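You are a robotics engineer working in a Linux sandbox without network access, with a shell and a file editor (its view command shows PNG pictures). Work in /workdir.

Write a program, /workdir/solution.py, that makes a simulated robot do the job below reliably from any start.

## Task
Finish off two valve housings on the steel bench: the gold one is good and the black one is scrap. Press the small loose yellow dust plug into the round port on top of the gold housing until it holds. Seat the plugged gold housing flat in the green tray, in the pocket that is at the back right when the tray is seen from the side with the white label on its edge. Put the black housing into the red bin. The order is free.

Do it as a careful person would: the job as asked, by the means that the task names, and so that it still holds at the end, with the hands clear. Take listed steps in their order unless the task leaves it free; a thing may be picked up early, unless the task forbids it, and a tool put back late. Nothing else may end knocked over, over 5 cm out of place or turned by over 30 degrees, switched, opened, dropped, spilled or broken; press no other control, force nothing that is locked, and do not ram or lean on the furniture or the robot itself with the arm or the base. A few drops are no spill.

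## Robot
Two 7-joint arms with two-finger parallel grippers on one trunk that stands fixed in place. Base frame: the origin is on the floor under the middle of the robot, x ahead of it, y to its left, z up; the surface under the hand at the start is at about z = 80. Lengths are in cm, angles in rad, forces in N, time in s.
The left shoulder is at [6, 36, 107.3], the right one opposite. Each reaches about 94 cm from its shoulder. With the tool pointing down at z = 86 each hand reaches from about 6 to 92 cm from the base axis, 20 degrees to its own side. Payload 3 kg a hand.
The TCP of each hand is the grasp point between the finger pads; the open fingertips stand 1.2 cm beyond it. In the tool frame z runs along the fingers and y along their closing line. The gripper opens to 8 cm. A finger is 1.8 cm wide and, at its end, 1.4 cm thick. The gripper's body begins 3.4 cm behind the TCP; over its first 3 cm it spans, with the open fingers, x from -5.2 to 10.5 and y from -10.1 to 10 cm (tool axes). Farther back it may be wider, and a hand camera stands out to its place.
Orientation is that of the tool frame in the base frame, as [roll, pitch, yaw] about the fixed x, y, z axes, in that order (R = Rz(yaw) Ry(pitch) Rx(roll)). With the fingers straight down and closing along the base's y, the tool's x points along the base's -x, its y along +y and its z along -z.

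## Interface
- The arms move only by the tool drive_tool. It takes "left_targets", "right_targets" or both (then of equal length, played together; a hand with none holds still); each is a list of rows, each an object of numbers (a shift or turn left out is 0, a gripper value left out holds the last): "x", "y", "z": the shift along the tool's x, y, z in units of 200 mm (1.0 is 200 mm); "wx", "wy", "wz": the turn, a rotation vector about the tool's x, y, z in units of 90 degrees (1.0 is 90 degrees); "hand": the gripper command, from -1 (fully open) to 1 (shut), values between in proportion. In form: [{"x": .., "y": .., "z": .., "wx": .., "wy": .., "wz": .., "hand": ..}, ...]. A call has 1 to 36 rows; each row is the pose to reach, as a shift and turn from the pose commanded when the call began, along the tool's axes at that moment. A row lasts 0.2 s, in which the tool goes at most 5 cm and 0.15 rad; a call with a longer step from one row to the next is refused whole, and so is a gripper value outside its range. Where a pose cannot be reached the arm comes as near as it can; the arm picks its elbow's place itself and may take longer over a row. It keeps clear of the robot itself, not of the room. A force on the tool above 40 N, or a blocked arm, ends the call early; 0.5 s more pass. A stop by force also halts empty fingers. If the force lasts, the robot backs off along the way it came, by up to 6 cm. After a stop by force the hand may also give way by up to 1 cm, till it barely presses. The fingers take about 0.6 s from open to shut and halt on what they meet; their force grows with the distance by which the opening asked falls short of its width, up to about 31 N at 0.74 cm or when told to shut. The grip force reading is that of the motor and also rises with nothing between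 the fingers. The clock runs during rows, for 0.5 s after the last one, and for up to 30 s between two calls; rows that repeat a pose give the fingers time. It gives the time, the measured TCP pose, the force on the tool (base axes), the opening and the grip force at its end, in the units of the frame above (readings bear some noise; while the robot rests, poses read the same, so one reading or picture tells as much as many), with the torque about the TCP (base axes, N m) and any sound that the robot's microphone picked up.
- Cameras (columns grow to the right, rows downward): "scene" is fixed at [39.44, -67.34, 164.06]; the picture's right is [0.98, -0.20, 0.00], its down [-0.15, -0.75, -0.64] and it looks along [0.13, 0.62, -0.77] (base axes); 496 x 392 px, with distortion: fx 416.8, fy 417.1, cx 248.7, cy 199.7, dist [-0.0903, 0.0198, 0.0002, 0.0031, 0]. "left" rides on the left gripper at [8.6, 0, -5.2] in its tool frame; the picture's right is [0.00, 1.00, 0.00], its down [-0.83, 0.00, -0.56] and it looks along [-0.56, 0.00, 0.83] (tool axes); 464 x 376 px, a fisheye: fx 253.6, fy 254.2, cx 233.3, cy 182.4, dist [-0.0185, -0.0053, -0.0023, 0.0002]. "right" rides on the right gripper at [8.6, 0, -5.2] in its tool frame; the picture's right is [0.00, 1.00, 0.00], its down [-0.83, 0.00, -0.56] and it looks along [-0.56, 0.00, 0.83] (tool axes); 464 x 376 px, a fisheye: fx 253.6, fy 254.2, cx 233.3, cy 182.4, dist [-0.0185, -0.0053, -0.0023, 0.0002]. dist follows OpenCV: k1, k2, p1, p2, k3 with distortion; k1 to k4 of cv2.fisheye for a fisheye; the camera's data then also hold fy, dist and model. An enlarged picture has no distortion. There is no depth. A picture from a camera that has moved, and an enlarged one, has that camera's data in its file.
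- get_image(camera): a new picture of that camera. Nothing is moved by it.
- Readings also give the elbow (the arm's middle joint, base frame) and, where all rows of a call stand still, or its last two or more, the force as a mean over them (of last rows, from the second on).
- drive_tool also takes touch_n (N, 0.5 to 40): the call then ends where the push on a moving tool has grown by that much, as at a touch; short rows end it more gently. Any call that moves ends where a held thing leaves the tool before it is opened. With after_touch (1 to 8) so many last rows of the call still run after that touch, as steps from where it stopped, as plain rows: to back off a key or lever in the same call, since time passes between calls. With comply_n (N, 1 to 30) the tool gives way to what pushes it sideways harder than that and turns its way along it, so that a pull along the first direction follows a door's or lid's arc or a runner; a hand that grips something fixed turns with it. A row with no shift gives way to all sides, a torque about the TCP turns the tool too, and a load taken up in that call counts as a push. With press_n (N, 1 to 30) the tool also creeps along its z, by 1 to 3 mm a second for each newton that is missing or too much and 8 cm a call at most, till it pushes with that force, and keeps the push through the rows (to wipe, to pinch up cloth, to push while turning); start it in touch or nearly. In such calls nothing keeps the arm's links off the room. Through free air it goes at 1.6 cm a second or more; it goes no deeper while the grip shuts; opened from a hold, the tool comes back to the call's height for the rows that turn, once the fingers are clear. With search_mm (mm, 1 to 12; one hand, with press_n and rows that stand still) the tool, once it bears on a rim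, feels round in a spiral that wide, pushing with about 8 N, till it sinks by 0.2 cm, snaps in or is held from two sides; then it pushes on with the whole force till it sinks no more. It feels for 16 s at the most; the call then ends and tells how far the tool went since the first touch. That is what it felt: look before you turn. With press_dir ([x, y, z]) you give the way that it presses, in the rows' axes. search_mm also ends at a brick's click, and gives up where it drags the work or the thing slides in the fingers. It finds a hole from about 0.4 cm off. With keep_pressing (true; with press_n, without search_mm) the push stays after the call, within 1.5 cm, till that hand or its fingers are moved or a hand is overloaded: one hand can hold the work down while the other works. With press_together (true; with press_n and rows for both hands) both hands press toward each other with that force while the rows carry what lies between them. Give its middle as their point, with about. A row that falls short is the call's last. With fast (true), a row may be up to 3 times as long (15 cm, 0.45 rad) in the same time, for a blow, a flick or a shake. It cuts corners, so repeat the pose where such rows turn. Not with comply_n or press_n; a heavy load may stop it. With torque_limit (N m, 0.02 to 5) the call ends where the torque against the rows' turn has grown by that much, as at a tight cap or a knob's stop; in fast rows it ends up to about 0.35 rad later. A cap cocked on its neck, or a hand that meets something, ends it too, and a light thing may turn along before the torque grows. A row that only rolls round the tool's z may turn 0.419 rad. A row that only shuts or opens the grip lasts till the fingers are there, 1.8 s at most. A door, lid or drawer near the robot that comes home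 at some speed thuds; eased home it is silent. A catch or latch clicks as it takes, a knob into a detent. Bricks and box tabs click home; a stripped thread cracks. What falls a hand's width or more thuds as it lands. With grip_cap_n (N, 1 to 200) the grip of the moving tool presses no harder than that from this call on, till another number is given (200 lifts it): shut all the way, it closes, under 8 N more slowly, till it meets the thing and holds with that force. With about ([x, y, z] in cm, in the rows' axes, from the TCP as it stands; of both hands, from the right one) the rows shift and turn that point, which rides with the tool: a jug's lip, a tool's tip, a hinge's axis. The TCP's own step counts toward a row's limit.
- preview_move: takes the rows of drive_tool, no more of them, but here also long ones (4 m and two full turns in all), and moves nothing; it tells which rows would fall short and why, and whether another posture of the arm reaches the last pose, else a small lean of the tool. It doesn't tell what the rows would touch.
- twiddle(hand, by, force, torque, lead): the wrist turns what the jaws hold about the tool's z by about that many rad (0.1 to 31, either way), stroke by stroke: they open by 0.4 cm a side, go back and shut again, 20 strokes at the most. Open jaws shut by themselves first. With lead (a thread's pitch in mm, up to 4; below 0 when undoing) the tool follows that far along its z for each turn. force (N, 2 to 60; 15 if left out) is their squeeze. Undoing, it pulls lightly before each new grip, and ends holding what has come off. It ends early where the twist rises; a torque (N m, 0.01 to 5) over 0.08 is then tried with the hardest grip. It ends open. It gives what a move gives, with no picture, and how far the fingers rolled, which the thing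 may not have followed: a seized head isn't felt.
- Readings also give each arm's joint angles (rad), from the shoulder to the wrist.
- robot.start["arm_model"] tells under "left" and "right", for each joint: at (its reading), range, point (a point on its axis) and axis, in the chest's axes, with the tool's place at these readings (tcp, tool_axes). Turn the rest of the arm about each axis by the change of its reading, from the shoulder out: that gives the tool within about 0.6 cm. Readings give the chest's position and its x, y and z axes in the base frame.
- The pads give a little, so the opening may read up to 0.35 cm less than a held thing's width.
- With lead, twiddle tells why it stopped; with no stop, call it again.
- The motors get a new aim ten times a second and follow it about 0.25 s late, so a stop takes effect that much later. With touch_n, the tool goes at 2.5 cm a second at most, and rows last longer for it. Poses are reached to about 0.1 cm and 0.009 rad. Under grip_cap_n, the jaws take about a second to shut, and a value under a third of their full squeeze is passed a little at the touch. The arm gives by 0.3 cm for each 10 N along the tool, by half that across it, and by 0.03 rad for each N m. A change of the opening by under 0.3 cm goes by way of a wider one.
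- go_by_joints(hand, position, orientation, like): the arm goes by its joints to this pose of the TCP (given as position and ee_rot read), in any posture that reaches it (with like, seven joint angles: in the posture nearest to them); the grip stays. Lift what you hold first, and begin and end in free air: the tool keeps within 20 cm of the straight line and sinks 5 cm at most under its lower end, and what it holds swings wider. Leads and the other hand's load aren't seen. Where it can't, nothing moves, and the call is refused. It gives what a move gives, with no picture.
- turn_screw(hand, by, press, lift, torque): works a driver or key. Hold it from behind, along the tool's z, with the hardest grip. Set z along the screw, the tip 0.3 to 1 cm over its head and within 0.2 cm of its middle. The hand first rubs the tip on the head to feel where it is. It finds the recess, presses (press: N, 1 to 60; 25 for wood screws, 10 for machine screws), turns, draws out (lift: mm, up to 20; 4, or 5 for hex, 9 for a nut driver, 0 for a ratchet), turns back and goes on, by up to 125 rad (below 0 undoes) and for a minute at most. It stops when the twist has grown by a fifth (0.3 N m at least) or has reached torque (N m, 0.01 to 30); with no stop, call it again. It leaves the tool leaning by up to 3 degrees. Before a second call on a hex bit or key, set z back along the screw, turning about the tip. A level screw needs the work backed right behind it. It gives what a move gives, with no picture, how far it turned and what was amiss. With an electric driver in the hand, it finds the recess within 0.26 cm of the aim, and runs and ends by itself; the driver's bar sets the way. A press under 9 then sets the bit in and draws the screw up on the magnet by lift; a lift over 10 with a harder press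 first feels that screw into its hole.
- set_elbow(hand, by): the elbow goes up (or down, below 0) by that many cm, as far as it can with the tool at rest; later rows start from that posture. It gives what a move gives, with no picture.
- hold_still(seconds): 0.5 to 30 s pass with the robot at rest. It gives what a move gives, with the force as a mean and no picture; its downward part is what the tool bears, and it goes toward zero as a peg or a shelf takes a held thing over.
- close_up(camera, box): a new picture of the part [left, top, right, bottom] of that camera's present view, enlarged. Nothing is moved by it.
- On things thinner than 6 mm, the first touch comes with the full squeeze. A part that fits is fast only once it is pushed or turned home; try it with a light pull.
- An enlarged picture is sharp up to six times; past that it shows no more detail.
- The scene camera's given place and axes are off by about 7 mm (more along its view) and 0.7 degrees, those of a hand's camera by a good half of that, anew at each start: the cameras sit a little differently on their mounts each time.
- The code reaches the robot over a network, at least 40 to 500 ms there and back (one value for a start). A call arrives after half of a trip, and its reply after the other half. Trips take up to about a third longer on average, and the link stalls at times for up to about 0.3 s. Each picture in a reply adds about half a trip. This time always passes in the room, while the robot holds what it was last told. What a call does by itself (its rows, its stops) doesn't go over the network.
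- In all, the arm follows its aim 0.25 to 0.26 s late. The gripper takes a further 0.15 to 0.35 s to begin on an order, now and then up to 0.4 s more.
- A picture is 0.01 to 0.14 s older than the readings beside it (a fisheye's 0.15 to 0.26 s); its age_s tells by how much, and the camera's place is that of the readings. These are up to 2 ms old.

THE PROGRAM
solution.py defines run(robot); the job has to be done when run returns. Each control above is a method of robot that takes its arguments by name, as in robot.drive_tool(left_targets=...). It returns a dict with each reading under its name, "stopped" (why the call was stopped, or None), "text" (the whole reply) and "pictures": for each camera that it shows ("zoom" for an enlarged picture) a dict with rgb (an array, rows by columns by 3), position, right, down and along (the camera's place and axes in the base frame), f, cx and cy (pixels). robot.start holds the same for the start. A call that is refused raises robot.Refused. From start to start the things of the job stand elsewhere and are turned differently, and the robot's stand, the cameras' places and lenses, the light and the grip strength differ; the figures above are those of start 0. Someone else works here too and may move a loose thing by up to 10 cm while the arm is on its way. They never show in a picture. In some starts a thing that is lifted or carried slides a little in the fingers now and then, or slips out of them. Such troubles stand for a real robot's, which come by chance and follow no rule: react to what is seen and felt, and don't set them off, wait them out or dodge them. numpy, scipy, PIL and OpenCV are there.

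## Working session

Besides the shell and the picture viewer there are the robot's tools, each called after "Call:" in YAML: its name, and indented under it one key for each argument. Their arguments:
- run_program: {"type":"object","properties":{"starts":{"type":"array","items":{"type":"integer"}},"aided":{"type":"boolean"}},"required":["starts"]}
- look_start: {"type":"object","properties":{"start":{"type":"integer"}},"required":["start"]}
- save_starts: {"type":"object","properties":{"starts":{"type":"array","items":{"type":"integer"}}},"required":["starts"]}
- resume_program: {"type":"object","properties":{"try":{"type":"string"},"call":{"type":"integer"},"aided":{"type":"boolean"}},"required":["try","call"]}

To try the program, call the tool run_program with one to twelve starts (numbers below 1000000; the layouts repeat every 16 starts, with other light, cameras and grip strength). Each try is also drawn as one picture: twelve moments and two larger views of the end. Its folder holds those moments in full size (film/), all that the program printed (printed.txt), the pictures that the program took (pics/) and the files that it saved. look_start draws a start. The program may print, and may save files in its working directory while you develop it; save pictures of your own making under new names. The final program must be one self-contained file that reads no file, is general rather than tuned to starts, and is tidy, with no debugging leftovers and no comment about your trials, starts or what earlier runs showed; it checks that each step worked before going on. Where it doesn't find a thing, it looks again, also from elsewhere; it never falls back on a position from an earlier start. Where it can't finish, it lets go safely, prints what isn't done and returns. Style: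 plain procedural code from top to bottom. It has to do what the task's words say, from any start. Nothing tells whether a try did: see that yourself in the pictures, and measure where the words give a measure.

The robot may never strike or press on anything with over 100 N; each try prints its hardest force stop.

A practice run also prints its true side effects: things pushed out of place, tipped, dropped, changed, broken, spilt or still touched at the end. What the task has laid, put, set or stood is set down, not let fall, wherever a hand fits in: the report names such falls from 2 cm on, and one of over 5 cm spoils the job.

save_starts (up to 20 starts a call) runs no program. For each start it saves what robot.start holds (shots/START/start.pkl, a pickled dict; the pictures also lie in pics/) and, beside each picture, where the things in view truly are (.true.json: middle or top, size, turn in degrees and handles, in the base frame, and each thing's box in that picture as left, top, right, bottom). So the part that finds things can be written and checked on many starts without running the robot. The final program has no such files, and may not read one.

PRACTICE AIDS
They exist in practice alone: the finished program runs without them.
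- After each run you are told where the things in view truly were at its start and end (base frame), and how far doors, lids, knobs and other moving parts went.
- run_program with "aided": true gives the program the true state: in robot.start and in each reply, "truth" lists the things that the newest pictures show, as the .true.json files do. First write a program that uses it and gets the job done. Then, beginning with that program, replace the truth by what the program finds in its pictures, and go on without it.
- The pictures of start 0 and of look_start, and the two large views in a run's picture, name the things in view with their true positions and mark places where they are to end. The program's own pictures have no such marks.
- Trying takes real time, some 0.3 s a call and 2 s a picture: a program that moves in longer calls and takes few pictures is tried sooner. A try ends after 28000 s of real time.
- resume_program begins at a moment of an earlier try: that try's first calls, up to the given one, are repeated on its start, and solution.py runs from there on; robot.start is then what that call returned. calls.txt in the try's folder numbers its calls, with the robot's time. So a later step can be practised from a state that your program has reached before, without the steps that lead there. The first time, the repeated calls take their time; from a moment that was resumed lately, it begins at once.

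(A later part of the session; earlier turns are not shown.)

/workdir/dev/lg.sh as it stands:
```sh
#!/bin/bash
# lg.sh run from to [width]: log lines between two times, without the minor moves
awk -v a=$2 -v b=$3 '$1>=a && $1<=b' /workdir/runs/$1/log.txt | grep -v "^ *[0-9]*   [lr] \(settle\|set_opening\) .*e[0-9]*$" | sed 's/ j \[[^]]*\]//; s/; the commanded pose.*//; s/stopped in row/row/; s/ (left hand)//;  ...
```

Call:
run_program:
  starts: [38,40,43,45,46,47]
  aided: true

```text
start 38: the program ran to its end; ended at 536 s after 262 calls; force stops 0; side effects: none; picture: runs/026_start38/film.png
truly, at the start (base frame, cm): valve housing middle [59.5, 2.4, 81.1], turned 107.0 degrees; green tray fourth pocket top [74.6, 10.2, 80.8], turned -92.0 degrees; valve housing middle [39.8, -2.1, 81.1], turned 43.0 degrees; reject bin top [54.0, -23.3, 80.4], turned 2.0 degrees; reject bin middle [54.0, -23.3, 86.2], turned 2.0 degrees; code reader middle [72.4, -14.9, 88.3], turned -160.0 degrees; dust plug middle [74.8, 20.9, 83.5], turned -92.0 degrees; valve housing middle [67.5, 32.2, 81.9], turned -89.0 degrees; valve housing middle [75.0, 19.6, 81.9], turned -92.0 degrees; part tray middle [71.2, 15.0, 80.8], turned -92.0 degrees; route card middle [69.0, -32.0, 80.1], turned -87.0 degrees; valve housing middle [74.7, 32.4, 81.9], turned -89.0 degrees; dust plug middle [49.0, 23.0, 81.0], turned -90.0 degrees; sponge middle [71.0, -4.0, 81.6]; part tray middle [71.0, 37.0, 80.8], turned -89.0 degrees; valve housing middle [67.3, 41.6, 81.9], turned -89.0 degrees
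truly, at the end (base frame, cm): valve housing middle [74.6, 10.1, 81.9], turned 89.0 degrees; green tray fourth pocket top [74.6, 10.2, 80.8], turned -92.0 degrees; valve housing middle [51.5, -25.9, 81.5], turned -175.0 degrees; reject bin top [54.0, -23.3, 80.4], turned 2.0 degrees; reject bin middle [54.0, -23.3, 86.2], turned 2.0 degrees; cell lamp switch middle [69.5, 53.2, 86.7], turned to 90.0 degrees (shut 0.0, open 90.0); valve housing middle [67.3, 41.6, 81.9], turned -89.0 degrees; valve housing middle [67.5, 32.2, 81.9], turned -89.0 degrees; start button middle [69.5, 58.2, 86.2], slid to -0.0 (shut 0.0, open 0.4); ink pad middle [73.0, -47.0, 80.8], turned -93.0 degrees; part tray middle [71.0, 37.0, 80.8], turned -89.0 degrees; route card middle [69.0, -32.0, 80.1], turned -87.0 degrees; reset button middle [69.5, 62.8, 86.2], slid to -0.0 (shut 0.0, open 0.4)
truly, parts that move: cell lamp switch turns from 0 (shut) to 90 (open) degrees: 90 at the start, 90 to 90 on the way, 90 at the end; start button slides from 0 (shut) to 4 (open) mm: -0 at the start, -0 to -0 on the way, -0 at the end; reset button slides from 0 (shut) to 4 (open) mm: -0 at the start, -0 to -0 on the way, -0 at the end; ultrasonic bath timer knob turns from 0 (shut) to 270 (open) degrees: 0 at the start, 0 to 0 on the way, 0 at the end; test button slides from 0 (shut) to 4 (open) mm: -0 at the start, -0 to -0 on the way, -0 at the end; gauge plunger slides from 0 (shut) to 29 (open) mm: -0 at the start, -0 to -0 on the way, -0 at the end; tester clamp turns from 0 (shut) to 100 (open) degrees: 100 at the start, 100 to 100 on the way, 100 at the end; parts scale tare button slides from 0 (shut) to 2 (open) mm: -0 at the start, -0 to -0 on the way, -0 at the end
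79s Could not put the black housing into the bin this time: the black housing slipped out of the fingers
145s Could not press the plug into the gold housing this time: TEST drop of the plug
229s Could not press the plug into the gold housing this time: TEST drop of the plug
295s Could not press the plug into the gold housing this time: TEST drop of the plug
411s Could not seat the gold housing in the tray this time: TEST drop of the gold housing
450s Could not seat the gold housing in the tray this time: TEST drop of the gold housing
535s The job is done.

start 40: the program ran to its end; ended at 492 s after 273 calls; force stops 0; side effects: none; picture: runs/026_start40/film.png
truly, at the start (base frame, cm): valve housing middle [43.6, 5.7, 81.1], turned -178.0 degrees; green tray fourth pocket top [74.6, 5.2, 80.8], turned -92.0 degrees; valve housing middle [56.5, -9.0, 81.1], turned 2.0 degrees; reject bin top [54.6, -40.8, 80.4], turned 1.0 degrees; code reader middle [72.4, -19.9, 88.3], turned -160.0 degrees; dust plug middle [49.0, 18.0, 81.0], turned -90.0 degrees; valve housing middle [67.5, 27.2, 81.9], turned -89.0 degrees; dust plug middle [74.8, 15.9, 83.5], turned -92.0 degrees; reject bin middle [54.6, -40.8, 86.2], turned 1.0 degrees; valve housing middle [75.0, 14.6, 81.9], turned -92.0 degrees; part tray middle [71.2, 10.0, 80.8], turned -92.0 degrees; valve housing middle [74.7, 27.4, 81.9], turned -89.0 degrees; valve housing middle [67.3, 36.6, 81.9], turned -89.0 degrees; part tray middle [71.0, 32.0, 80.8], turned -89.0 degrees; cell lamp switch middle [69.5, 48.2, 86.7], turned to 90.0 degrees (shut 0.0, open 90.0); sponge middle [71.0, -9.0, 81.6]
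truly, at the end (base frame, cm): valve housing middle [43.5, 5.7, 81.1], turned -178.0 degrees; green tray fourth pocket top [74.6, 5.2, 80.8], turned -92.0 degrees; valve housing middle [53.7, -43.2, 81.5], turned 1.0 degrees; reject bin top [54.6, -40.8, 80.4], turned 1.0 degrees; dust plug middle [41.2, 5.9, 83.2], turned -88.0 degrees; part tray middle [71.2, 10.0, 80.8], turned -92.0 degrees; sponge middle [71.0, -9.0, 81.6]; dust plug middle [74.8, 15.9, 83.5], turned -92.0 degrees; valve housing middle [75.0, 14.6, 81.9], turned -92.0 degrees; valve housing middle [67.5, 27.2, 81.9], turned -89.0 degrees; code reader middle [72.4, -19.9, 88.3], turned -160.0 degrees; reject bin middle [54.6, -40.8, 86.2], turned 1.0 degrees; valve housing middle [74.7, 27.4, 81.9], turned -89.0 degrees; part tray middle [71.0, 32.0, 80.8], turned -89.0 degrees; ink pad middle [73.0, -52.0, 80.8], turned -93.0 degrees; test button middle [94.5, 6.5, 85.2], slid to -0.0 (shut 0.0, open 0.4)
truly, parts that move: cell lamp switch turns from 0 (shut) to 90 (open) degrees: 90 at the start, 90 to 90 on the way, 90 at the end; start button slides from 0 (shut) to 4 (open) mm: -0 at the start, -0 to -0 on the way, -0 at the end; reset button slides from 0 (shut) to 4 (open) mm: -0 at the start, -0 to -0 on the way, -0 at the end; gauge plunger slides from 0 (shut) to 29 (open) mm: -0 at the start, -0 to -0 on the way, -0 at the end; test button slides from 0 (shut) to 4 (open) mm: -0 at the start, -0 to -0 on the way, -0 at the end; tools drawer slides from 0 (shut) to 400 (open) mm: 0 at the start, 0 to 0 on the way, 0 at the end; ultrasonic bath timer knob turns from 0 (shut) to 270 (open) degrees: 0 at the start, 0 to 0 on the way, 0 at the end; spares drawer slides from 0 (shut)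 to 400 (open) mm: 0 at the start, 0 to 0 on the way, 0 at the end
140s Could not press the plug into the gold housing this time: TEST drop of the plug
193s Could not press the plug into the gold housing this time: TEST drop of the plug
341s Could not press the plug into the gold housing this time: the plug is nowhere to be seen
491s Could not press the plug into the gold housing this time: the plug is nowhere to be seen

start 43: the program ran to its end; ended at 661 s after 377 calls; force stops 0; side effects: none; picture: runs/026_start43/film.png
truly, at the start (base frame, cm): valve housing middle [58.8, 11.6, 81.1], turned -164.0 degrees; green tray fourth pocket top [79.6, 10.2, 80.8], turned -92.0 degrees; valve housing middle [61.2, 0.9, 81.1], turned -70.0 degrees; reject bin top [52.7, -33.2, 80.4], turned 100.0 degrees; code reader middle [77.4, -14.9, 88.3], turned -160.0 degrees; reject bin middle [52.7, -33.2, 86.2], turned 100.0 degrees; route card middle [74.0, -32.0, 80.1], turned -87.0 degrees; rubber stamp middle [85.0, -29.0, 83.9], turned -86.0 degrees; dust plug middle [54.0, 23.0, 81.0], turned -90.0 degrees; sponge middle [76.0, -4.0, 81.6]; ink pad middle [78.0, -47.0, 80.8], turned -93.0 degrees
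truly, at the end (base frame, cm): valve housing middle [79.8, 10.0, 81.9], turned 89.0 degrees; green tray fourth pocket top [79.8, 10.1, 80.8], turned -92.0 degrees; valve housing middle [54.9, -34.4, 81.8], turned -84.0 degrees; reject bin top [52.7, -33.2, 80.4], turned 100.0 degrees; reject bin middle [52.7, -33.2, 86.2], turned 100.0 degrees; cell lamp switch middle [74.5, 53.2, 86.7], turned to 90.0 degrees (shut 0.0, open 90.0); valve housing middle [72.3, 41.6, 81.9], turned -89.0 degrees; valve housing middle [72.5, 32.2, 81.9], turned -89.0 degrees
truly, parts that move: cell lamp switch turns from 0 (shut) to 90 (open) degrees: 90 at the start, 90 to 90 on the way, 90 at the end; gauge plunger slides from 0 (shut) to 29 (open) mm: -0 at the start, -0 to -0 on the way, -0 at the end; test button slides from 0 (shut) to 4 (open) mm: -0 at the start, -0 to -0 on the way, -0 at the end; tools drawer slides from 0 (shut) to 400 (open) mm: 0 at the start, 0 to 0 on the way, 0 at the end; ultrasonic bath timer knob turns from 0 (shut) to 270 (open) degrees: 0 at the start, 0 to 0 on the way, 0 at the end; ultrasonic bath power button slides from 0 (shut) to 2 (open) mm: -0 at the start, -0 to -0 on the way, -0 at the end; start button slides from 0 (shut) to 4 (open) mm: -0 at the start, -0 to -0 on the way, -0 at the end; reset button slides from 0 (shut) to 4 (open) mm: -0 at the start, -0 to -0 on the way, -0 at the end
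55s Could not put the black housing into the bin this time: the black housing slipped out of the fingers
163s Could not press the plug into the gold housing this time: TEST drop of the plug
206s Could not press the plug into the gold housing this time: TEST drop of the plug
297s Could not press the plug into the gold housing this time: the gold housing slipped out of the fingers
338s Could not press the plug into the gold housing this time: the left hand met something on its way down
375s Could not press the plug into the gold housing this time: TEST drop of the gold housing
420s Could not press the plug into the gold housing this time: TEST drop of the plug
468s Could not press the plug into the gold housing this time: TEST drop of the gold housing
661s The job is done.

start 45: the program ran to its end; ended at 736 s after 309 calls; force stops 0; side effects: none; picture: runs/026_start45/film.png
truly, at the start (base frame, cm): valve housing middle [69.9, 1.4, 81.1], turned 72.0 degrees; green tray fourth pocket top [84.6, 5.2, 80.8], turned -92.0 degrees; valve housing middle [63.4, -6.8, 81.1], turned 71.0 degrees; reject bin top [54.6, -25.7, 80.4], turned -174.0 degrees; dust plug middle [59.0, 18.0, 81.0], turned -90.0 degrees; code reader middle [82.4, -19.9, 88.3], turned -160.0 degrees; reject bin middle [54.6, -25.7, 86.2], turned -174.0 degrees; valve housing middle [77.5, 27.2, 81.9], turned -88.0 degrees; valve housing middle [77.3, 36.6, 81.9], turned -88.0 degrees; route card middle [79.0, -37.0, 80.1], turned -87.0 degrees
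truly, at the end (base frame, cm): valve housing middle [84.9, 5.3, 81.9], turned 89.0 degrees; green tray fourth pocket top [84.7, 5.2, 80.8], turned -92.0 degrees; valve housing middle [56.4, -25.5, 81.8], turned -171.0 degrees; reject bin top [54.6, -25.7, 80.4], turned -174.0 degrees; reject bin middle [54.6, -25.7, 86.2], turned -174.0 degrees
truly, parts that move: test button slides from 0 (shut) to 4 (open) mm: -0 at the start, -0 to -0 on the way, -0 at the end; tools drawer slides from 0 (shut) to 400 (open) mm: 0 at the start, 0 to 0 on the way, 0 at the end; cell lamp switch turns from 0 (shut) to 90 (open) degrees: 90 at the start, 90 to 90 on the way, 90 at the end; start button slides from 0 (shut) to 4 (open) mm: -0 at the start, -0 to -0 on the way, -0 at the end; reset button slides from 0 (shut) to 4 (open) mm: -0 at the start, -0 to -0 on the way, -0 at the end; gauge plunger slides from 0 (shut) to 29 (open) mm: -0 at the start, -0 to -0 on the way, -0 at the end; tester clamp turns from 0 (shut) to 100 (open) degrees: 100 at the start, 100 to 100 on the way, 100 at the end
84s Could not put the black housing into the bin this time: the black housing slipped out of the fingers
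162s Could not press the plug into the gold housing this time: TEST drop of the plug
214s Could not press the plug into the gold housing this time: the left hand met something on its way down
289s Could not press the plug into the gold housing this time: TEST drop of the plug
340s Could not press the plug into the gold housing this time: the left hand met something on its way down
398s Could not press the plug into the gold housing this time: TEST drop of the plug
641s Could not seat the gold housing in the tray this time: TEST drop of the gold housing
736s The job is done.

start 46: the program ran to its end; ended at 445 s after 232 calls; force stops 0; side effects: none; picture: runs/026_start46/film.png
truly, at the start (base frame, cm): valve housing middle [50.8, 4.3, 81.1], turned 19.0 degrees; green tray fourth pocket top [79.6, 10.2, 80.8], turned -92.0 degrees; valve housing middle [60.0, -2.7, 81.1], turned -159.0 degrees; reject bin top [52.4, -26.2, 80.4], turned -119.0 degrees; dust plug middle [54.0, 23.0, 81.0], turned -90.0 degrees; reject bin middle [52.4, -26.2, 86.2], turned -119.0 degrees; valve housing middle [72.5, 32.2, 81.9], turned -89.0 degrees; dust plug middle [79.8, 20.9, 83.5], turned -92.0 degrees; valve housing middle [72.3, 41.6, 81.9], turned -89.0 degrees; part tray middle [76.2, 15.0, 80.8], turned -92.0 degrees; valve housing middle [79.7, 32.4, 81.9], turned -89.0 degrees; part tray middle [76.0, 37.0, 80.8], turned -89.0 degrees; valve housing middle [80.0, 19.6, 81.9], turned -92.0 degrees; code reader middle [77.4, -14.9, 88.3], turned -160.0 degrees; cell lamp switch middle [74.5, 53.2, 86.7], turned to 90.0 degrees (shut 0.0, open 90.0)
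truly, at the end (base frame, cm): valve housing middle [79.7, 10.1, 81.9], turned 89.0 degrees; green tray fourth pocket top [79.6, 10.2, 80.8], turned -92.0 degrees; valve housing middle [49.7, -26.2, 81.5], turned -119.0 degrees; reject bin top [52.4, -26.2, 80.4], turned -119.0 degrees; reject bin middle [52.4, -26.2, 86.2], turned -119.0 degrees; cell lamp switch middle [74.5, 53.2, 86.7], turned to 90.0 degrees (shut 0.0, open 90.0); valve housing middle [72.3, 41.6, 81.9], turned -89.0 degrees; valve housing middle [72.5, 32.2, 81.9], turned -89.0 degrees
truly, parts that move: cell lamp switch turns from 0 (shut) to 90 (open) degrees: 90 at the start, 90 to 90 on the way, 90 at the end; start button slides from 0 (shut) to 4 (open) mm: -0 at the start, -0 to -0 on the way, -0 at the end; gauge plunger slides from 0 (shut) to 29 (open) mm: -0 at the start, -0 to -0 on the way, -0 at the end; test button slides from 0 (shut) to 4 (open) mm: -0 at the start, -0 to -0 on the way, -0 at the end; tools drawer slides from 0 (shut) to 400 (open) mm: 0 at the start, 0 to 0 on the way, 0 at the end; reset button slides from 0 (shut) to 4 (open) mm: -0 at the start, -0 to -0 on the way, -0 at the end; tester clamp turns from 0 (shut) to 100 (open) degrees: 100 at the start, 100 to 100 on the way, 100 at the end; parts scale tare button slides from 0 (shut) to 2 (open) mm: -0 at the start, -0 to -0 on the way, -0 at the end
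142s Could not press the plug into the gold housing this time: TEST drop of the plug
203s Could not press the plug into the gold housing this time: TEST drop of the plug
308s Could not seat the gold housing in the tray this time: TEST drop of the gold housing
354s Could not seat the gold housing in the tray this time: TEST drop of the gold housing
445s The job is done.

start 47: the program ran to its end; ended at 978 s after 487 calls; force stops 0; side effects: none; picture: runs/026_start47/film.png
truly, at the start (base frame, cm): valve housing middle [47.0, 1.1, 81.1], turned 14.0 degrees; green tray fourth pocket top [74.6, 5.2, 80.8], turned -92.0 degrees; valve housing middle [39.8, -9.2, 81.1], turned 109.0 degrees; reject bin top [48.3, -22.0, 80.4], turned 90.0 degrees; reject bin middle [48.3, -22.0, 86.2], turned 90.0 degrees; code reader middle [72.4, -19.9, 88.3], turned -160.0 degrees; dust plug middle [49.0, 18.0, 81.0], turned -90.0 degrees; valve housing middle [67.5, 27.2, 81.9], turned -89.0 degrees
truly, at the end (base frame, cm): valve housing middle [74.6, 5.3, 81.9], turned -94.0 degrees; green tray fourth pocket top [74.6, 5.2, 80.8], turned -92.0 degrees; valve housing middle [50.5, -23.4, 81.5], turned -94.0 degrees; reject bin top [48.3, -22.0, 80.4], turned 90.0 degrees; cell lamp switch middle [69.5, 48.2, 86.7], turned to 90.0 degrees (shut 0.0, open 90.0); reject bin middle [48.3, -22.0, 86.2], turned 90.0 degrees; start button middle [69.5, 53.2, 86.2], slid to -0.0 (shut 0.0, open 0.4); valve housing middle [67.3, 36.6, 81.9], turned -89.0 degrees; reset button middle [69.5, 57.8, 86.2], slid to -0.0 (shut 0.0, open 0.4); valve housing middle [67.5, 27.2, 81.9], turned -89.0 degrees; route card middle [69.0, -37.0, 80.1], turned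 -87.0 degrees; part tray middle [71.0, 32.0, 80.8], turned -89.0 degrees; ink pad middle [73.0, -52.0, 80.8], turned -93.0 degrees; shuttle switch middle [69.5, 63.2, 86.7], turned to 0.0 degrees (shut 0.0, open 90.0); code reader middle [72.4, -19.9, 88.3], turned -160.0 degrees
truly, parts that move: cell lamp switch turns from 0 (shut) to 90 (open) degrees: 90 at the start, 90 to 90 on the way, 90 at the end; start button slides from 0 (shut) to 4 (open) mm: -0 at the start, -0 to -0 on the way, -0 at the end; reset button slides from 0 (shut) to 4 (open) mm: -0 at the start, -0 to -0 on the way, -0 at the end; shuttle switch turns from 0 (shut) to 90 (open) degrees: 0 at the start, 0 to 0 on the way, 0 at the end; tools drawer slides from 0 (shut) to 400 (open) mm: 0 at the start, 0 to 0 on the way, 0 at the end; spares drawer slides from 0 (shut) to 400 (open) mm: 0 at the start, 0 to 0 on the way, 0 at the end; test button slides from 0 (shut) to 4 (open) mm: -0 at the start, -0 to -0 on the way, -0 at the end; gauge plunger slides from 0 (shut) to 29 (open) mm: -0 at the start, -0 to -0 on the way, -0 at the end
162s Could not press the plug into the gold housing this time: TEST drop of the plug
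378s Could not press the plug into the gold housing this time: the plug does not hold in the port
428s Could not press the plug into the gold housing this time: TEST drop of the gold housing
486s Could not press the plug into the gold housing this time: TEST drop of the plug
528s Could not press the plug into the gold housing this time: the fingers closed to 2.2 cm, not on the plug
595s Could not press the plug into the gold housing this time: the fingers closed to 2.2 cm, not on the plug
666s Could not press the plug into the gold housing this time: the fingers closed to 1.9 cm, not on the plug
740s Could not press the plug into the gold housing this time: the fingers closed to 0.3 cm, not on the plug
822s Could not press the plug into the gold housing this time: TEST drop of the plug
941s Could not seat the gold housing in the tray this time: TEST drop of the gold housing
978s The job is done.
```

```bash
cd /workdir; dev/lg.sh 026_start40 185 260 | grep -v " travel \| rise \| squeeze \| grasp \|go_to_look"; echo; dev/lg.sh 026_start47 160 380 | grep -v " travel \| rise \| squeeze \| grasp \|spot gold\|go_to_look\|spot plug" | head -40
```

```text
  186   l plug_holds 3 [44.7 5.9 84.6 -93.8 -0.3 0] w 1.22 e1
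  186 #33 plug_holds gold [43.32 5.79 81.05][-178 0 1] S1.00 err[-0.2 0.1 -0.1] T(-178.0,0)  
  190 #34 measure_load plug [44.61 6.05 85.93][-178 2 -1] S0.89 err[-0.2 0 -0.1] T(-118.0,2)  inhand [0.06 -0.1 1.13][-96 -3 179]
  192 DROP plug [44.7 6 87.3]
  193 PRINT Could not press the plug into the gold housing this time: TEST drop of the plug
  200 #35 spot gold [67.6 -8.55 81.06][84 0 0] S0.47 err[-7.4 -23.1 -0.8] T(-92.0,0)  
  203 #36 spot gold [43.37 5.82 81.07][2 0 0] S1.00 err[-0.1 0.1 0] T(-178.0,0)  
  207 #37 measure gold [43.37 5.81 81.09][2 0 0] S0.93 err[-0.1 0.1 0] T(-178.0,0)  
  213 LOOK loose -> loose
  218 #38 spot plug [68.37 29.84 81.04][-13 0 0] S0.30 err[-6.4 13.9 -2.5] T(-92.0,0)  
  226 #39 spot plug [66.78 29.74 81.04][-16 0 0] S0.28 err[-8 13.8 -2.5] T(-92.0,0)  
  232 #40 spot plug [68.65 28.79 81.04][-41 0 0] S0.33 err[-6.1 12.9 -2.5] T(-92.0,0)  
  237 #41 spot plug [81.29 18.14 81.04][0 0 0] S0.00 err[6.5 2.2 -2.5] T(-92.0,0)  
  237 #42 spot plug [100.5 -47.36 81.04][0 0 0] S0.00 err[25.7 -63.3 -2.5] T(-92.0,0)  
  243 #43 spot plug [78.92 16.15 81.04][0 0 0] S0.00 err[4.1 0.3 -2.5] T(-92.0,0)  
  243 #44 spot plug [95.76 -49.81 80.76][-43 86 180] S0.29 err[21 -65.7 -2.7] T(-92.0,0)  
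  250 #45 spot plug [41.02 5.96 83.19][20 0 180] S0.98 err[-0.2 0.1 0] T(-88.0,180)  
  255 #46 measure plug [38.16 2.66 81.04][9 0 0] S0.00 err[-3 -3.2 -2.2] T(-88.0,180)  
  260 #47 measure plug [38.16 2.66 81.04][9 0 0] S0.00 err[-3 -3.2 -2.2] T(-88.0,180)  

  160 DROP plug [45.7 0.7 86.2]
  162 PRINT Could not press the plug into the gold housing this time: TEST drop of the plug
  172 #39 measure gold [46.92 1.21 81.07][15 0 0] S0.92 err[-0.1 0.1 0] T(14.0,0)  
  178 LOOK loose -> in the port
  188 #40 confirm gold [46.94 1.21 81.06][15 0 0] S0.95 err[-0.1 0.1 0] T(14.0,0)  
  192   l feel 10 [45.7 0.8 84.2 -137.8 -0.3 0.1] w 3.61 e0
  192 #41 confirm gold [46.94 1.22 81.09][15 0 0] S0.98 err[-0.1 0.1 0] T(14.0,0)  
  201 #42 confirm gold [46.96 1.22 81.09][14 0 0] S0.99 err[0 0.1 0] T(14.0,0)  
  202   l plug_holds 3 [45.7 0.8 84.6 -137.8 -0.3 0] w 1.36 e0
  202 #43 plug_holds gold [46.94 1.21 81.08][15 0 -1] S1.00 err[-0.1 0.1 0] T(14.0,0)  
  206 #44 measure_load plug [45.87 1.08 86.63][15 -1 0] S0.95 err[0 0.2 -0.1] T(-67.0,1)  inhand [0.36 -0.15 0.64][28 1 180]
  208 #45 confirm gold [46.95 1.2 81.09][15 0 0] S1.00 err[-0.1 0.1 0] T(14.0,0)  
  208 #46 measure_load plug [45.7 0.57 84.97][14 0 0] S0.99 err[-0.1 0.1 0] T(-67.0,1)  inhand [0.33 -0.11 0.64][28 1 180]
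  210   l press_plug 3 [45.6 0.4 85.1 -137.8 -1.2 0.6] w 1.42 e1
  229   l press_plug 5 [45.3 0.3 83.4 -138.9 -1 0.5] w 1.37 F [1 -3 7] e1 !! the left tool went since the first touch: [-0.27, 0.0, 0.0]
  229 #47 confirm gold [46.75 1.2 81.11][15 0 0] S0.96 err[0 0.2 0] T(15.0,0)  
  230   l plug_holds 3 [45.2 0.5 83.7 -137.9 -1.4 0.8] w 1.37 e1
  230 #48 plug_holds gold [46.57 1.32 81.08][15 0 0] S1.00 err[0 0.1 0] T(15.0,0)  
  235 #49 confirm gold [46.57 1.34 81.09][15 0 0] S1.00 err[0 0.1 0] T(15.0,0)  
  235 #50 measure_load plug [45.45 0.78 84.72][16 1 0] S1.00 err[0 0.1 0] T(-65.0,1)  inhand [0.33 -0.13 0.63][28 1 179]
  237   l press_plug 3 [45.2 0.5 84.9 -135.9 -1.1 1.2] w 1.41 e1
  257   l press_plug 5 [45.3 0.7 83.5 -137 -0.9 0.9] w 1.35 F [-2 1 9] e2 !! the left tool went since the first touch: [0.04, 0.32, -0.01]
  257 #51 confirm gold [46.67 1.52 81.05][15 0 0] S0.98 err[0 0.1 -0.1] T(15.0,0)  
  259   l plug_holds 3 [45.2 0.8 83.7 -136 -0.6 1.3] w 1.35 e2
  259 #52 plug_holds gold [46.58 1.62 81.03][16 -1 0] S1.00 err[0 0.1 -0.1] T(15.0,0)  
  264 #53 confirm gold [46.54 1.64 81.07][15 0 0] S1.00 err[-0.1 0.1 0] T(15.0,0)  
  264 #54 measure_load plug [45.34 1.03 84.6][17 0 1] S0.96 err[-0.1 0.1 0] T(-65.0,1)  inhand [0.32 -0.15 0.62][28 1 180]
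  266   l press_plug 3 [45.2 0.8 84.8 -135.5 -0.6 1.4] w 1.44 e2
  286   l press_plug 5 [45 0.7 83.4 -136.6 -0.3 0.6] w 1.34 F [0 -2 6] e2 !! the left tool went since the first touch: [-0.26, 0.07, -0.01]
  286 #55 confirm gold [46.4 1.64 81.09][14 0 0] S1.00 err[-0.1 0.1 0] T(14.0,0)  
  288   l plug_holds 3 [44.9 1 83.7 -135.6 -0.7 0.9] w 1.34 e2
  288 #56 plug_holds gold [46.29 1.81 80.96][16 -2 0] S0.99 err[0 0 -0.1] T(15.0,0)  
  292 #57 confirm gold [46.26 1.88 81.05][15 0 0] S1.00 err[0 0.1 0] T(15.0,0)  
  292 #58 measure_load plug [45.14 1.21 84.52][15 1 0] S0.98 err[-0.1 0.1 -0.1] T(-66.0,0)  inhand [0.34 -0.12 0.64][28 1 180]
  295   l press_plug 3 [44.8 1.1 84.8 -135.6 -0.5 1.1] w 1.42 e2
  315   l press_plug 5 [45 1.3 83.4 -136.9 -0.5 0.7] w 1.35 F [-3 0 8] e2 !! the left tool went since the first touch: [0.0, 0.31, -0.01]
  315 #59 confirm gold [46.34 2.07 81.03][15 0 0] S1.00 err[-0.1 0.1 -0.1] T(14.0,0)  
  317   l plug_holds 3 [44.9 1.4 83.9 -135.7 -0.4 1] w 1.35 e2
  317 #60 plug_holds gold [46.27 2.15 80.95][16 -2 2] S0.96 err[0 0.1 -0.1] T(14.0,0)  
  321 #61 confirm gold [46.26 2.21 81.03][14 0 0] S1.00 err[0 0.1 -0.1] T(14.0,0)  
```

```bash
cd /workdir; dev/lg.sh 026_start47 480 745 | grep -v " travel \| rise \| grasp \|spot gold\|go_to_look\|feel" | cut -c1-140; dev/lg.sh 026_start40 168 186 | grep -v " travel \| rise \| grasp \|spot gold\|go_to_look\|feel"; cat dev/pick.py | head -30
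```

```text
  480   l squeeze 4 [44.7 -2.6 81.7 -100 25.1 0.4] w 1.42 e4
  485 DROP plug [48.3 8.5 85.6]
  486 PRINT Could not press the plug into the gold housing this time: TEST drop of the plug
  499 #82 measure gold [48.78 8.11 81.09][-15 0 0] S0.94 err[-0.1 0.1 0] T(-15.0,0)  
  507 LOOK loose -> in the port
  516 #83 confirm gold [48.81 8.11 81.09][-15 0 0] S0.99 err[-0.1 0.1 0] T(-15.0,0)  
  520 #84 confirm gold [48.81 8.1 81.08][-15 0 0] S0.98 err[-0.1 0.1 0] T(-15.0,0)  
  528   l squeeze 4 [47.5 8.2 83.9 -130.7 -0.4 0.1] w 2.2 e0
  528 PRINT Could not press the plug into the gold housing this time: the fingers closed to 2.2 cm, not on the plug
  544 #86 measure gold [48.77 8.09 81.06][-15 0 0] S1.00 err[-0.1 0.1 0] T(-15.0,0)  
  574 LOOK in the port -> in the port
  584 #87 confirm gold [48.79 8.08 81.06][-15 0 0] S1.00 err[-0.1 0.1 0] T(-15.0,0)  
  589 #88 confirm gold [48.79 8.11 81.07][-15 0 0] S0.85 err[-0.1 0.1 0] T(-15.0,0)  
  595   l squeeze 4 [47.4 8.3 83.8 -171.7 -0.3 -0.2] w 2.23 e2
  595 PRINT Could not press the plug into the gold housing this time: the fingers closed to 2.2 cm, not on the plug
  612 #90 measure gold [48.76 8.11 81.08][-15 0 0] S0.98 err[-0.1 0.1 0] T(-15.0,0)  
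  643 LOOK in the port -> in the port
  656 #91 confirm gold [48.8 8.11 81.06][-15 0 0] S0.97 err[-0.1 0.1 0] T(-15.0,0)  
  661 #92 confirm gold [48.79 8.08 81.07][-15 0 0] S0.96 err[-0.1 0.1 0] T(-15.0,0)  
  666   l squeeze 4 [47.4 8.2 83.8 -96.5 -0.2 0] w 1.91 e1
  666 PRINT Could not press the plug into the gold housing this time: the fingers closed to 1.9 cm, not on the plug
  683 #94 measure gold [48.78 8.08 81.08][-15 0 0] S1.00 err[-0.1 0.1 0] T(-15.0,0)  
  713 LOOK in the port -> in the port
  726 #95 confirm gold [48.78 8.1 81.07][-15 0 0] S1.00 err[-0.1 0.1 0] T(-15.0,0)  
  731 #96 confirm gold [48.78 8.07 81.06][-15 0 0] S1.00 err[-0.1 0.1 0] T(-15.0,0)  
  740   l squeeze 4 [46.9 7.3 84.1 -120 27.9 0.2] w 0.27 e0
  740 PRINT Could not press the plug into the gold housing this time: the fingers closed to 0.3 cm, not on the plug
  171 #30 confirm gold [43.45 5.8 81.03][-178 0 0] S1.00 err[-0.2 0.1 -0.1] T(-178.0,0)  
  176 #31 confirm gold [43.42 5.76 81.06][-178 0 0] S0.99 err[-0.2 0.1 0] T(-178.0,0)  
  183   l squeeze 4 [44.7 5.9 83.9 -93.8 -0.3 0.1] w 1.29 e1
  184   l squeeze 4 [44.7 5.9 83.9 -93.8 -0.3 0] w 1.22 e1
  184 #32 confirm gold [43.33 5.78 81.07][-178 0 0] S1.00 err[-0.2 0.1 0] T(-178.0,0)  
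  186   l plug_holds 3 [44.7 5.9 84.6 -93.8 -0.3 0] w 1.22 e1
  186 #33 plug_holds gold [43.32 5.79 81.05][-178 0 1] S1.00 err[-0.2 0.1 -0.1] T(-178.0,0)  
# usage: pick.py run:n,n,n run:n ...  -> view/a.jpg from the sheets
import sys,cv2,numpy as np
ims=[]
for a in sys.argv[1:]:
    r,ns=a.split(':')
    for n in map(int,ns.split(',')):
        s=cv2.imread('/workdir/runs/%s/sheet%d.jpg'%(r,n//24)); k=n%24
        ims.append(s[k//6*310:k//6*310+310,k%6*310:k%6*310+310])
w=min(6,len(ims)); ims+=[ims[0]*0]*(-len(ims)%w)
cv2.imwrite('/workdir/view/a.jpg',np.vstack([np.hstack(ims[i:i+w]) for i in range(0,len(ims),w)]))
```

```bash
cd /workdir; python3 dev/pick.py 026_start40:36,37,45,46,47,48 026_start47:82,83,84,86,39,41
```

```text
(no output)
```

View /workdir/view/a.jpg

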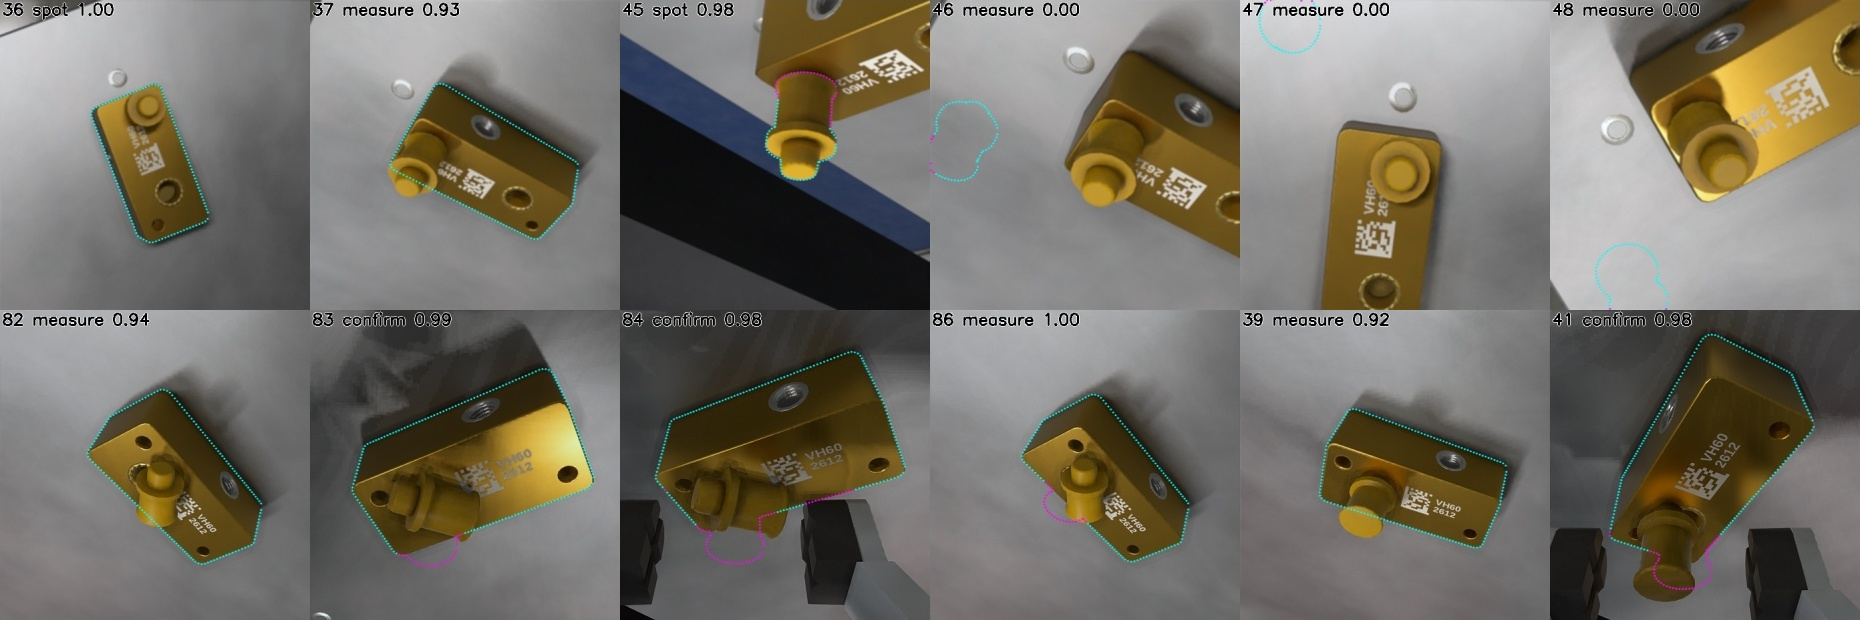

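```bash
cd /workdir; dev/lg.sh 026_start43 305 340 | grep -v "spot gold\|go_to_look\|spot plug" | tail -7; dev/lg.sh 026_start45 180 216 | grep -v "spot gold\|go_to_look\|spot plug" | tail -7;  dev/lg.sh 026_start45 310 342 | grep -v "spot gold\|go_to_look\|spot plug" | tail -6; dev/lg.sh 026_start45 400 640 | grep -v " travel \| rise \| grasp \|spot gold\|go_to_look\|confirm\|spot plug\|squeeze" | cut -c1-150
```

```text
  320   l travel 10 [65.8 22.6 93.7 -29.3 -9.9 -0.4] w 8.01 e2
  320 #51 measure plug [65.97 15.2 80.79][63 86 180] S0.98 err[-0.1 -0.1 0.1] T(152.0,93)  
  334   l travel 16 [65.8 14.7 86.2 62.6 3 0.1] w 3.55 e0
  334 #52 confirm plug [66.05 15.15 80.76][62 86 -180] S1.00 err[-0.1 -0.2 0.1] T(152.0,93)  
  336   l grasp 3 [65.8 14.6 85.1 62.1 3 0.1] w 3.55 e0
  338   l feel 10 [65.8 14.7 82.9 62.1 2.9 0.1] w 3.56 e0 !! row 8: TOUCH
  338 PRINT Could not press the plug into the gold housing this time: the left hand met something on its way down
  193 #33 measure plug [62.83 2 80.71][168 86 180] S1.00 err[-0.2 0 0] T(-101.0,93)  
  206   l travel 20 [64 2.9 87.5 -167.1 -28.2 -0.6] w 3.61 e8
  208   l travel 6 [64 1.7 86.1 -191.7 -31.9 -0.4] w 3.61 e5
  208 #34 confirm plug [62.82 2.02 80.7][169 86 180] S1.00 err[-0.2 0 0] T(-101.0,93)  
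  211   l grasp 3 [64 1.7 85.1 -191.2 -31.9 -0.4] w 3.61 e5
  214   l feel 10 [64 1.6 82.4 -191.1 -31.8 -0.4] w 3.61 e5 !! row 9: TOUCH
  214 PRINT Could not press the plug into the gold housing this time: the left hand met something on its way down
  322 #44 measure plug [58.16 8.17 80.73][40 86 180] S0.98 err[-0.1 0 0] T(-49.0,93)  
  335   l travel 13 [69.9 1.3 86.8 -108 -0.3 0] w 5.21 e5
  335 #45 confirm gold [69.79 1.39 81.06][72 0 0] S1.00 err[-0.1 0 0] T(72.0,0)  
  337   l grasp 3 [69.8 1.4 85.8 -107.9 -0.3 0] w 5.21 e4
  340   l feel 10 [69.8 1.4 82.8 -107.9 -0.3 0] w 5.21 e4 !! row 9: TOUCH
  340 PRINT Could not press the plug into the gold housing this time: the left hand met something on its way down
  415 #54 measure gold [69.77 1.36 81.04][72 0 0] S1.00 err[-0.1 0 -0.1] T(72.0,0)  
  424 LOOK loose -> loose
  435 #56 measure plug [59.94 5.66 81.02][-7 0 -180] S1.00 err[-0.2 0 0] T(-1.0,180)  
  479   l feel 10 [60.2 6.3 82.8 -103 -27.6 -0.3] w 3.58 e10
  498   l feel 20 [61.1 9.4 81.5 -69.9 49.4 -0.5] w 1.46 F [0 0 2] e0 !! row 17: TOUCH
  516 #60 measure gold [69.78 1.38 81.07][72 0 0] S1.00 err[-0.1 0 0] T(72.0,0)  
  526 #62 measure plug [60.59 10.54 80.74][-71 86 180] S1.00 err[-0.1 0 0] T(20.0,93)  
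  541   l feel 10 [60.3 11.6 81.9 -70.5 -32.2 0.1] w 3.57 e13
  552 #65 measure_load plug [60.62 10.39 83.26][-73 88 178] S1.00 err[-0.1 0 0] T(19.0,91)  inhand [-0.46 -0.08 1.33][0 -60 -180]
  564   l press_plug 3 [68.8 -0.4 85.6 -146.8 59.8 -1.5] w 1.28 e3
  585   l press_plug 5 [69.1 -0.2 83.8 -148.2 60.4 -1.3] w 1.2 F [-2 0 8] e3 !! the left tool went since the first touch: [0.21, 0.27, -0.43]
  588   l plug_holds 3 [69.1 -0.1 84.1 -147.2 60.3 -1.3] w 1.21 e3
  588 #68 plug_holds gold [69.75 1.41 82.47][69 -8 2] S0.53 err[-0.5 -0.5 1.4] T(67.0,0)  
  591   l feel 9 [69.1 -0.1 83.8 -147.2 60.4 -1.3] w 1.2 e3 !! row 6: TOUCH
  606 #69 spot tray [81.15 9.95 80.78][88 0 0] S0.91 err[-0.2 0 0] T(-92.0,0)  
  615 #71 measure gold [70.23 1.8 81.03][67 0 0] S1.00 err[-0.1 0 -0.1] T(67.0,0)  
  628   l feel 10 [69.3 2.2 82.8 -22.7 -21 0.2] w 7.97 e1
  640 DROP gold housing [83.6 4.9 85.4]
```

```bash
cd /workdir; ls; wc -l dev/main.py; cat dev/build.sh; cat dev/tail_drop.py; cat dev/ed.py
```

```text
__pycache__
dev
mont.py
pics
runs
shots
solution.py
start0
view
1471 dev/main.py
#!/bin/bash
cd /workdir
if [ "$1" = final ]; then cp dev/main.py solution.py; else cat dev/main.py dev/hooks.py $1 > solution.py; fi
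python3 -m py_compile solution.py && wc -l solution.py

# ======== test of the recoveries: the hand itself lets its load fall on the way ========
_call1=call
_DROPS={GOLD:2,BLACK:0,'plug':3}
_RNG=[None]
def call(control,**k):
    if _RNG[0] is None: _RNG[0]=np.random.default_rng(int(abs(sum(state['robot'].start['left_position'])+sum(state['robot'].start['left_force'])*7+sum(state['robot'].start['right_wrist_torque'])*131)*1000))
    h='left' if 'left_targets' in k else 'right'
    rows=k.get(h+'_targets',[]); held=state['held'][h]
    who=[f.function for f in _inspect.stack()[1:5] if f.function not in ('drive','move')][0]
    if control=='drive_tool' and held and _DROPS[held['name']]>0 and who=='travel' and len(rows)>5:
        rng=_RNG[0]; _DROPS[held['name']]-=1
        n=len(rows) if rng.random()<0.4 else int(rng.integers(3,len(rows)))
        rows=[dict(r) for r in rows[:n]]
        for r in rows[-3:]: r['hand']=1-min(8,width(h)+0.8)/4
        r=_call1(control,**{h+'_targets':rows})
        _p('DROP',held['name'],_l(tool(h)[:3,3],1))
        state['aim'][h]=tool(h)
        _call1('drive_tool',**{h+'_targets':[{}]*3})
        state['held'][h]=None
        state['last seen'][held['name']]=np.r_[tool(h)[:2,3],state['bench']+1]
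        raise RuntimeError('TEST drop of the %s'%held['name'])
    return _call1(control,**k)
p='/workdir/dev/main.py'; s=open(p).read()
def rep(a,b):
    global s
    assert s.count(a)==1,(s.count(a),a)
    s=s.replace(a,b)
def save(): open(p,'w').write(s)
```

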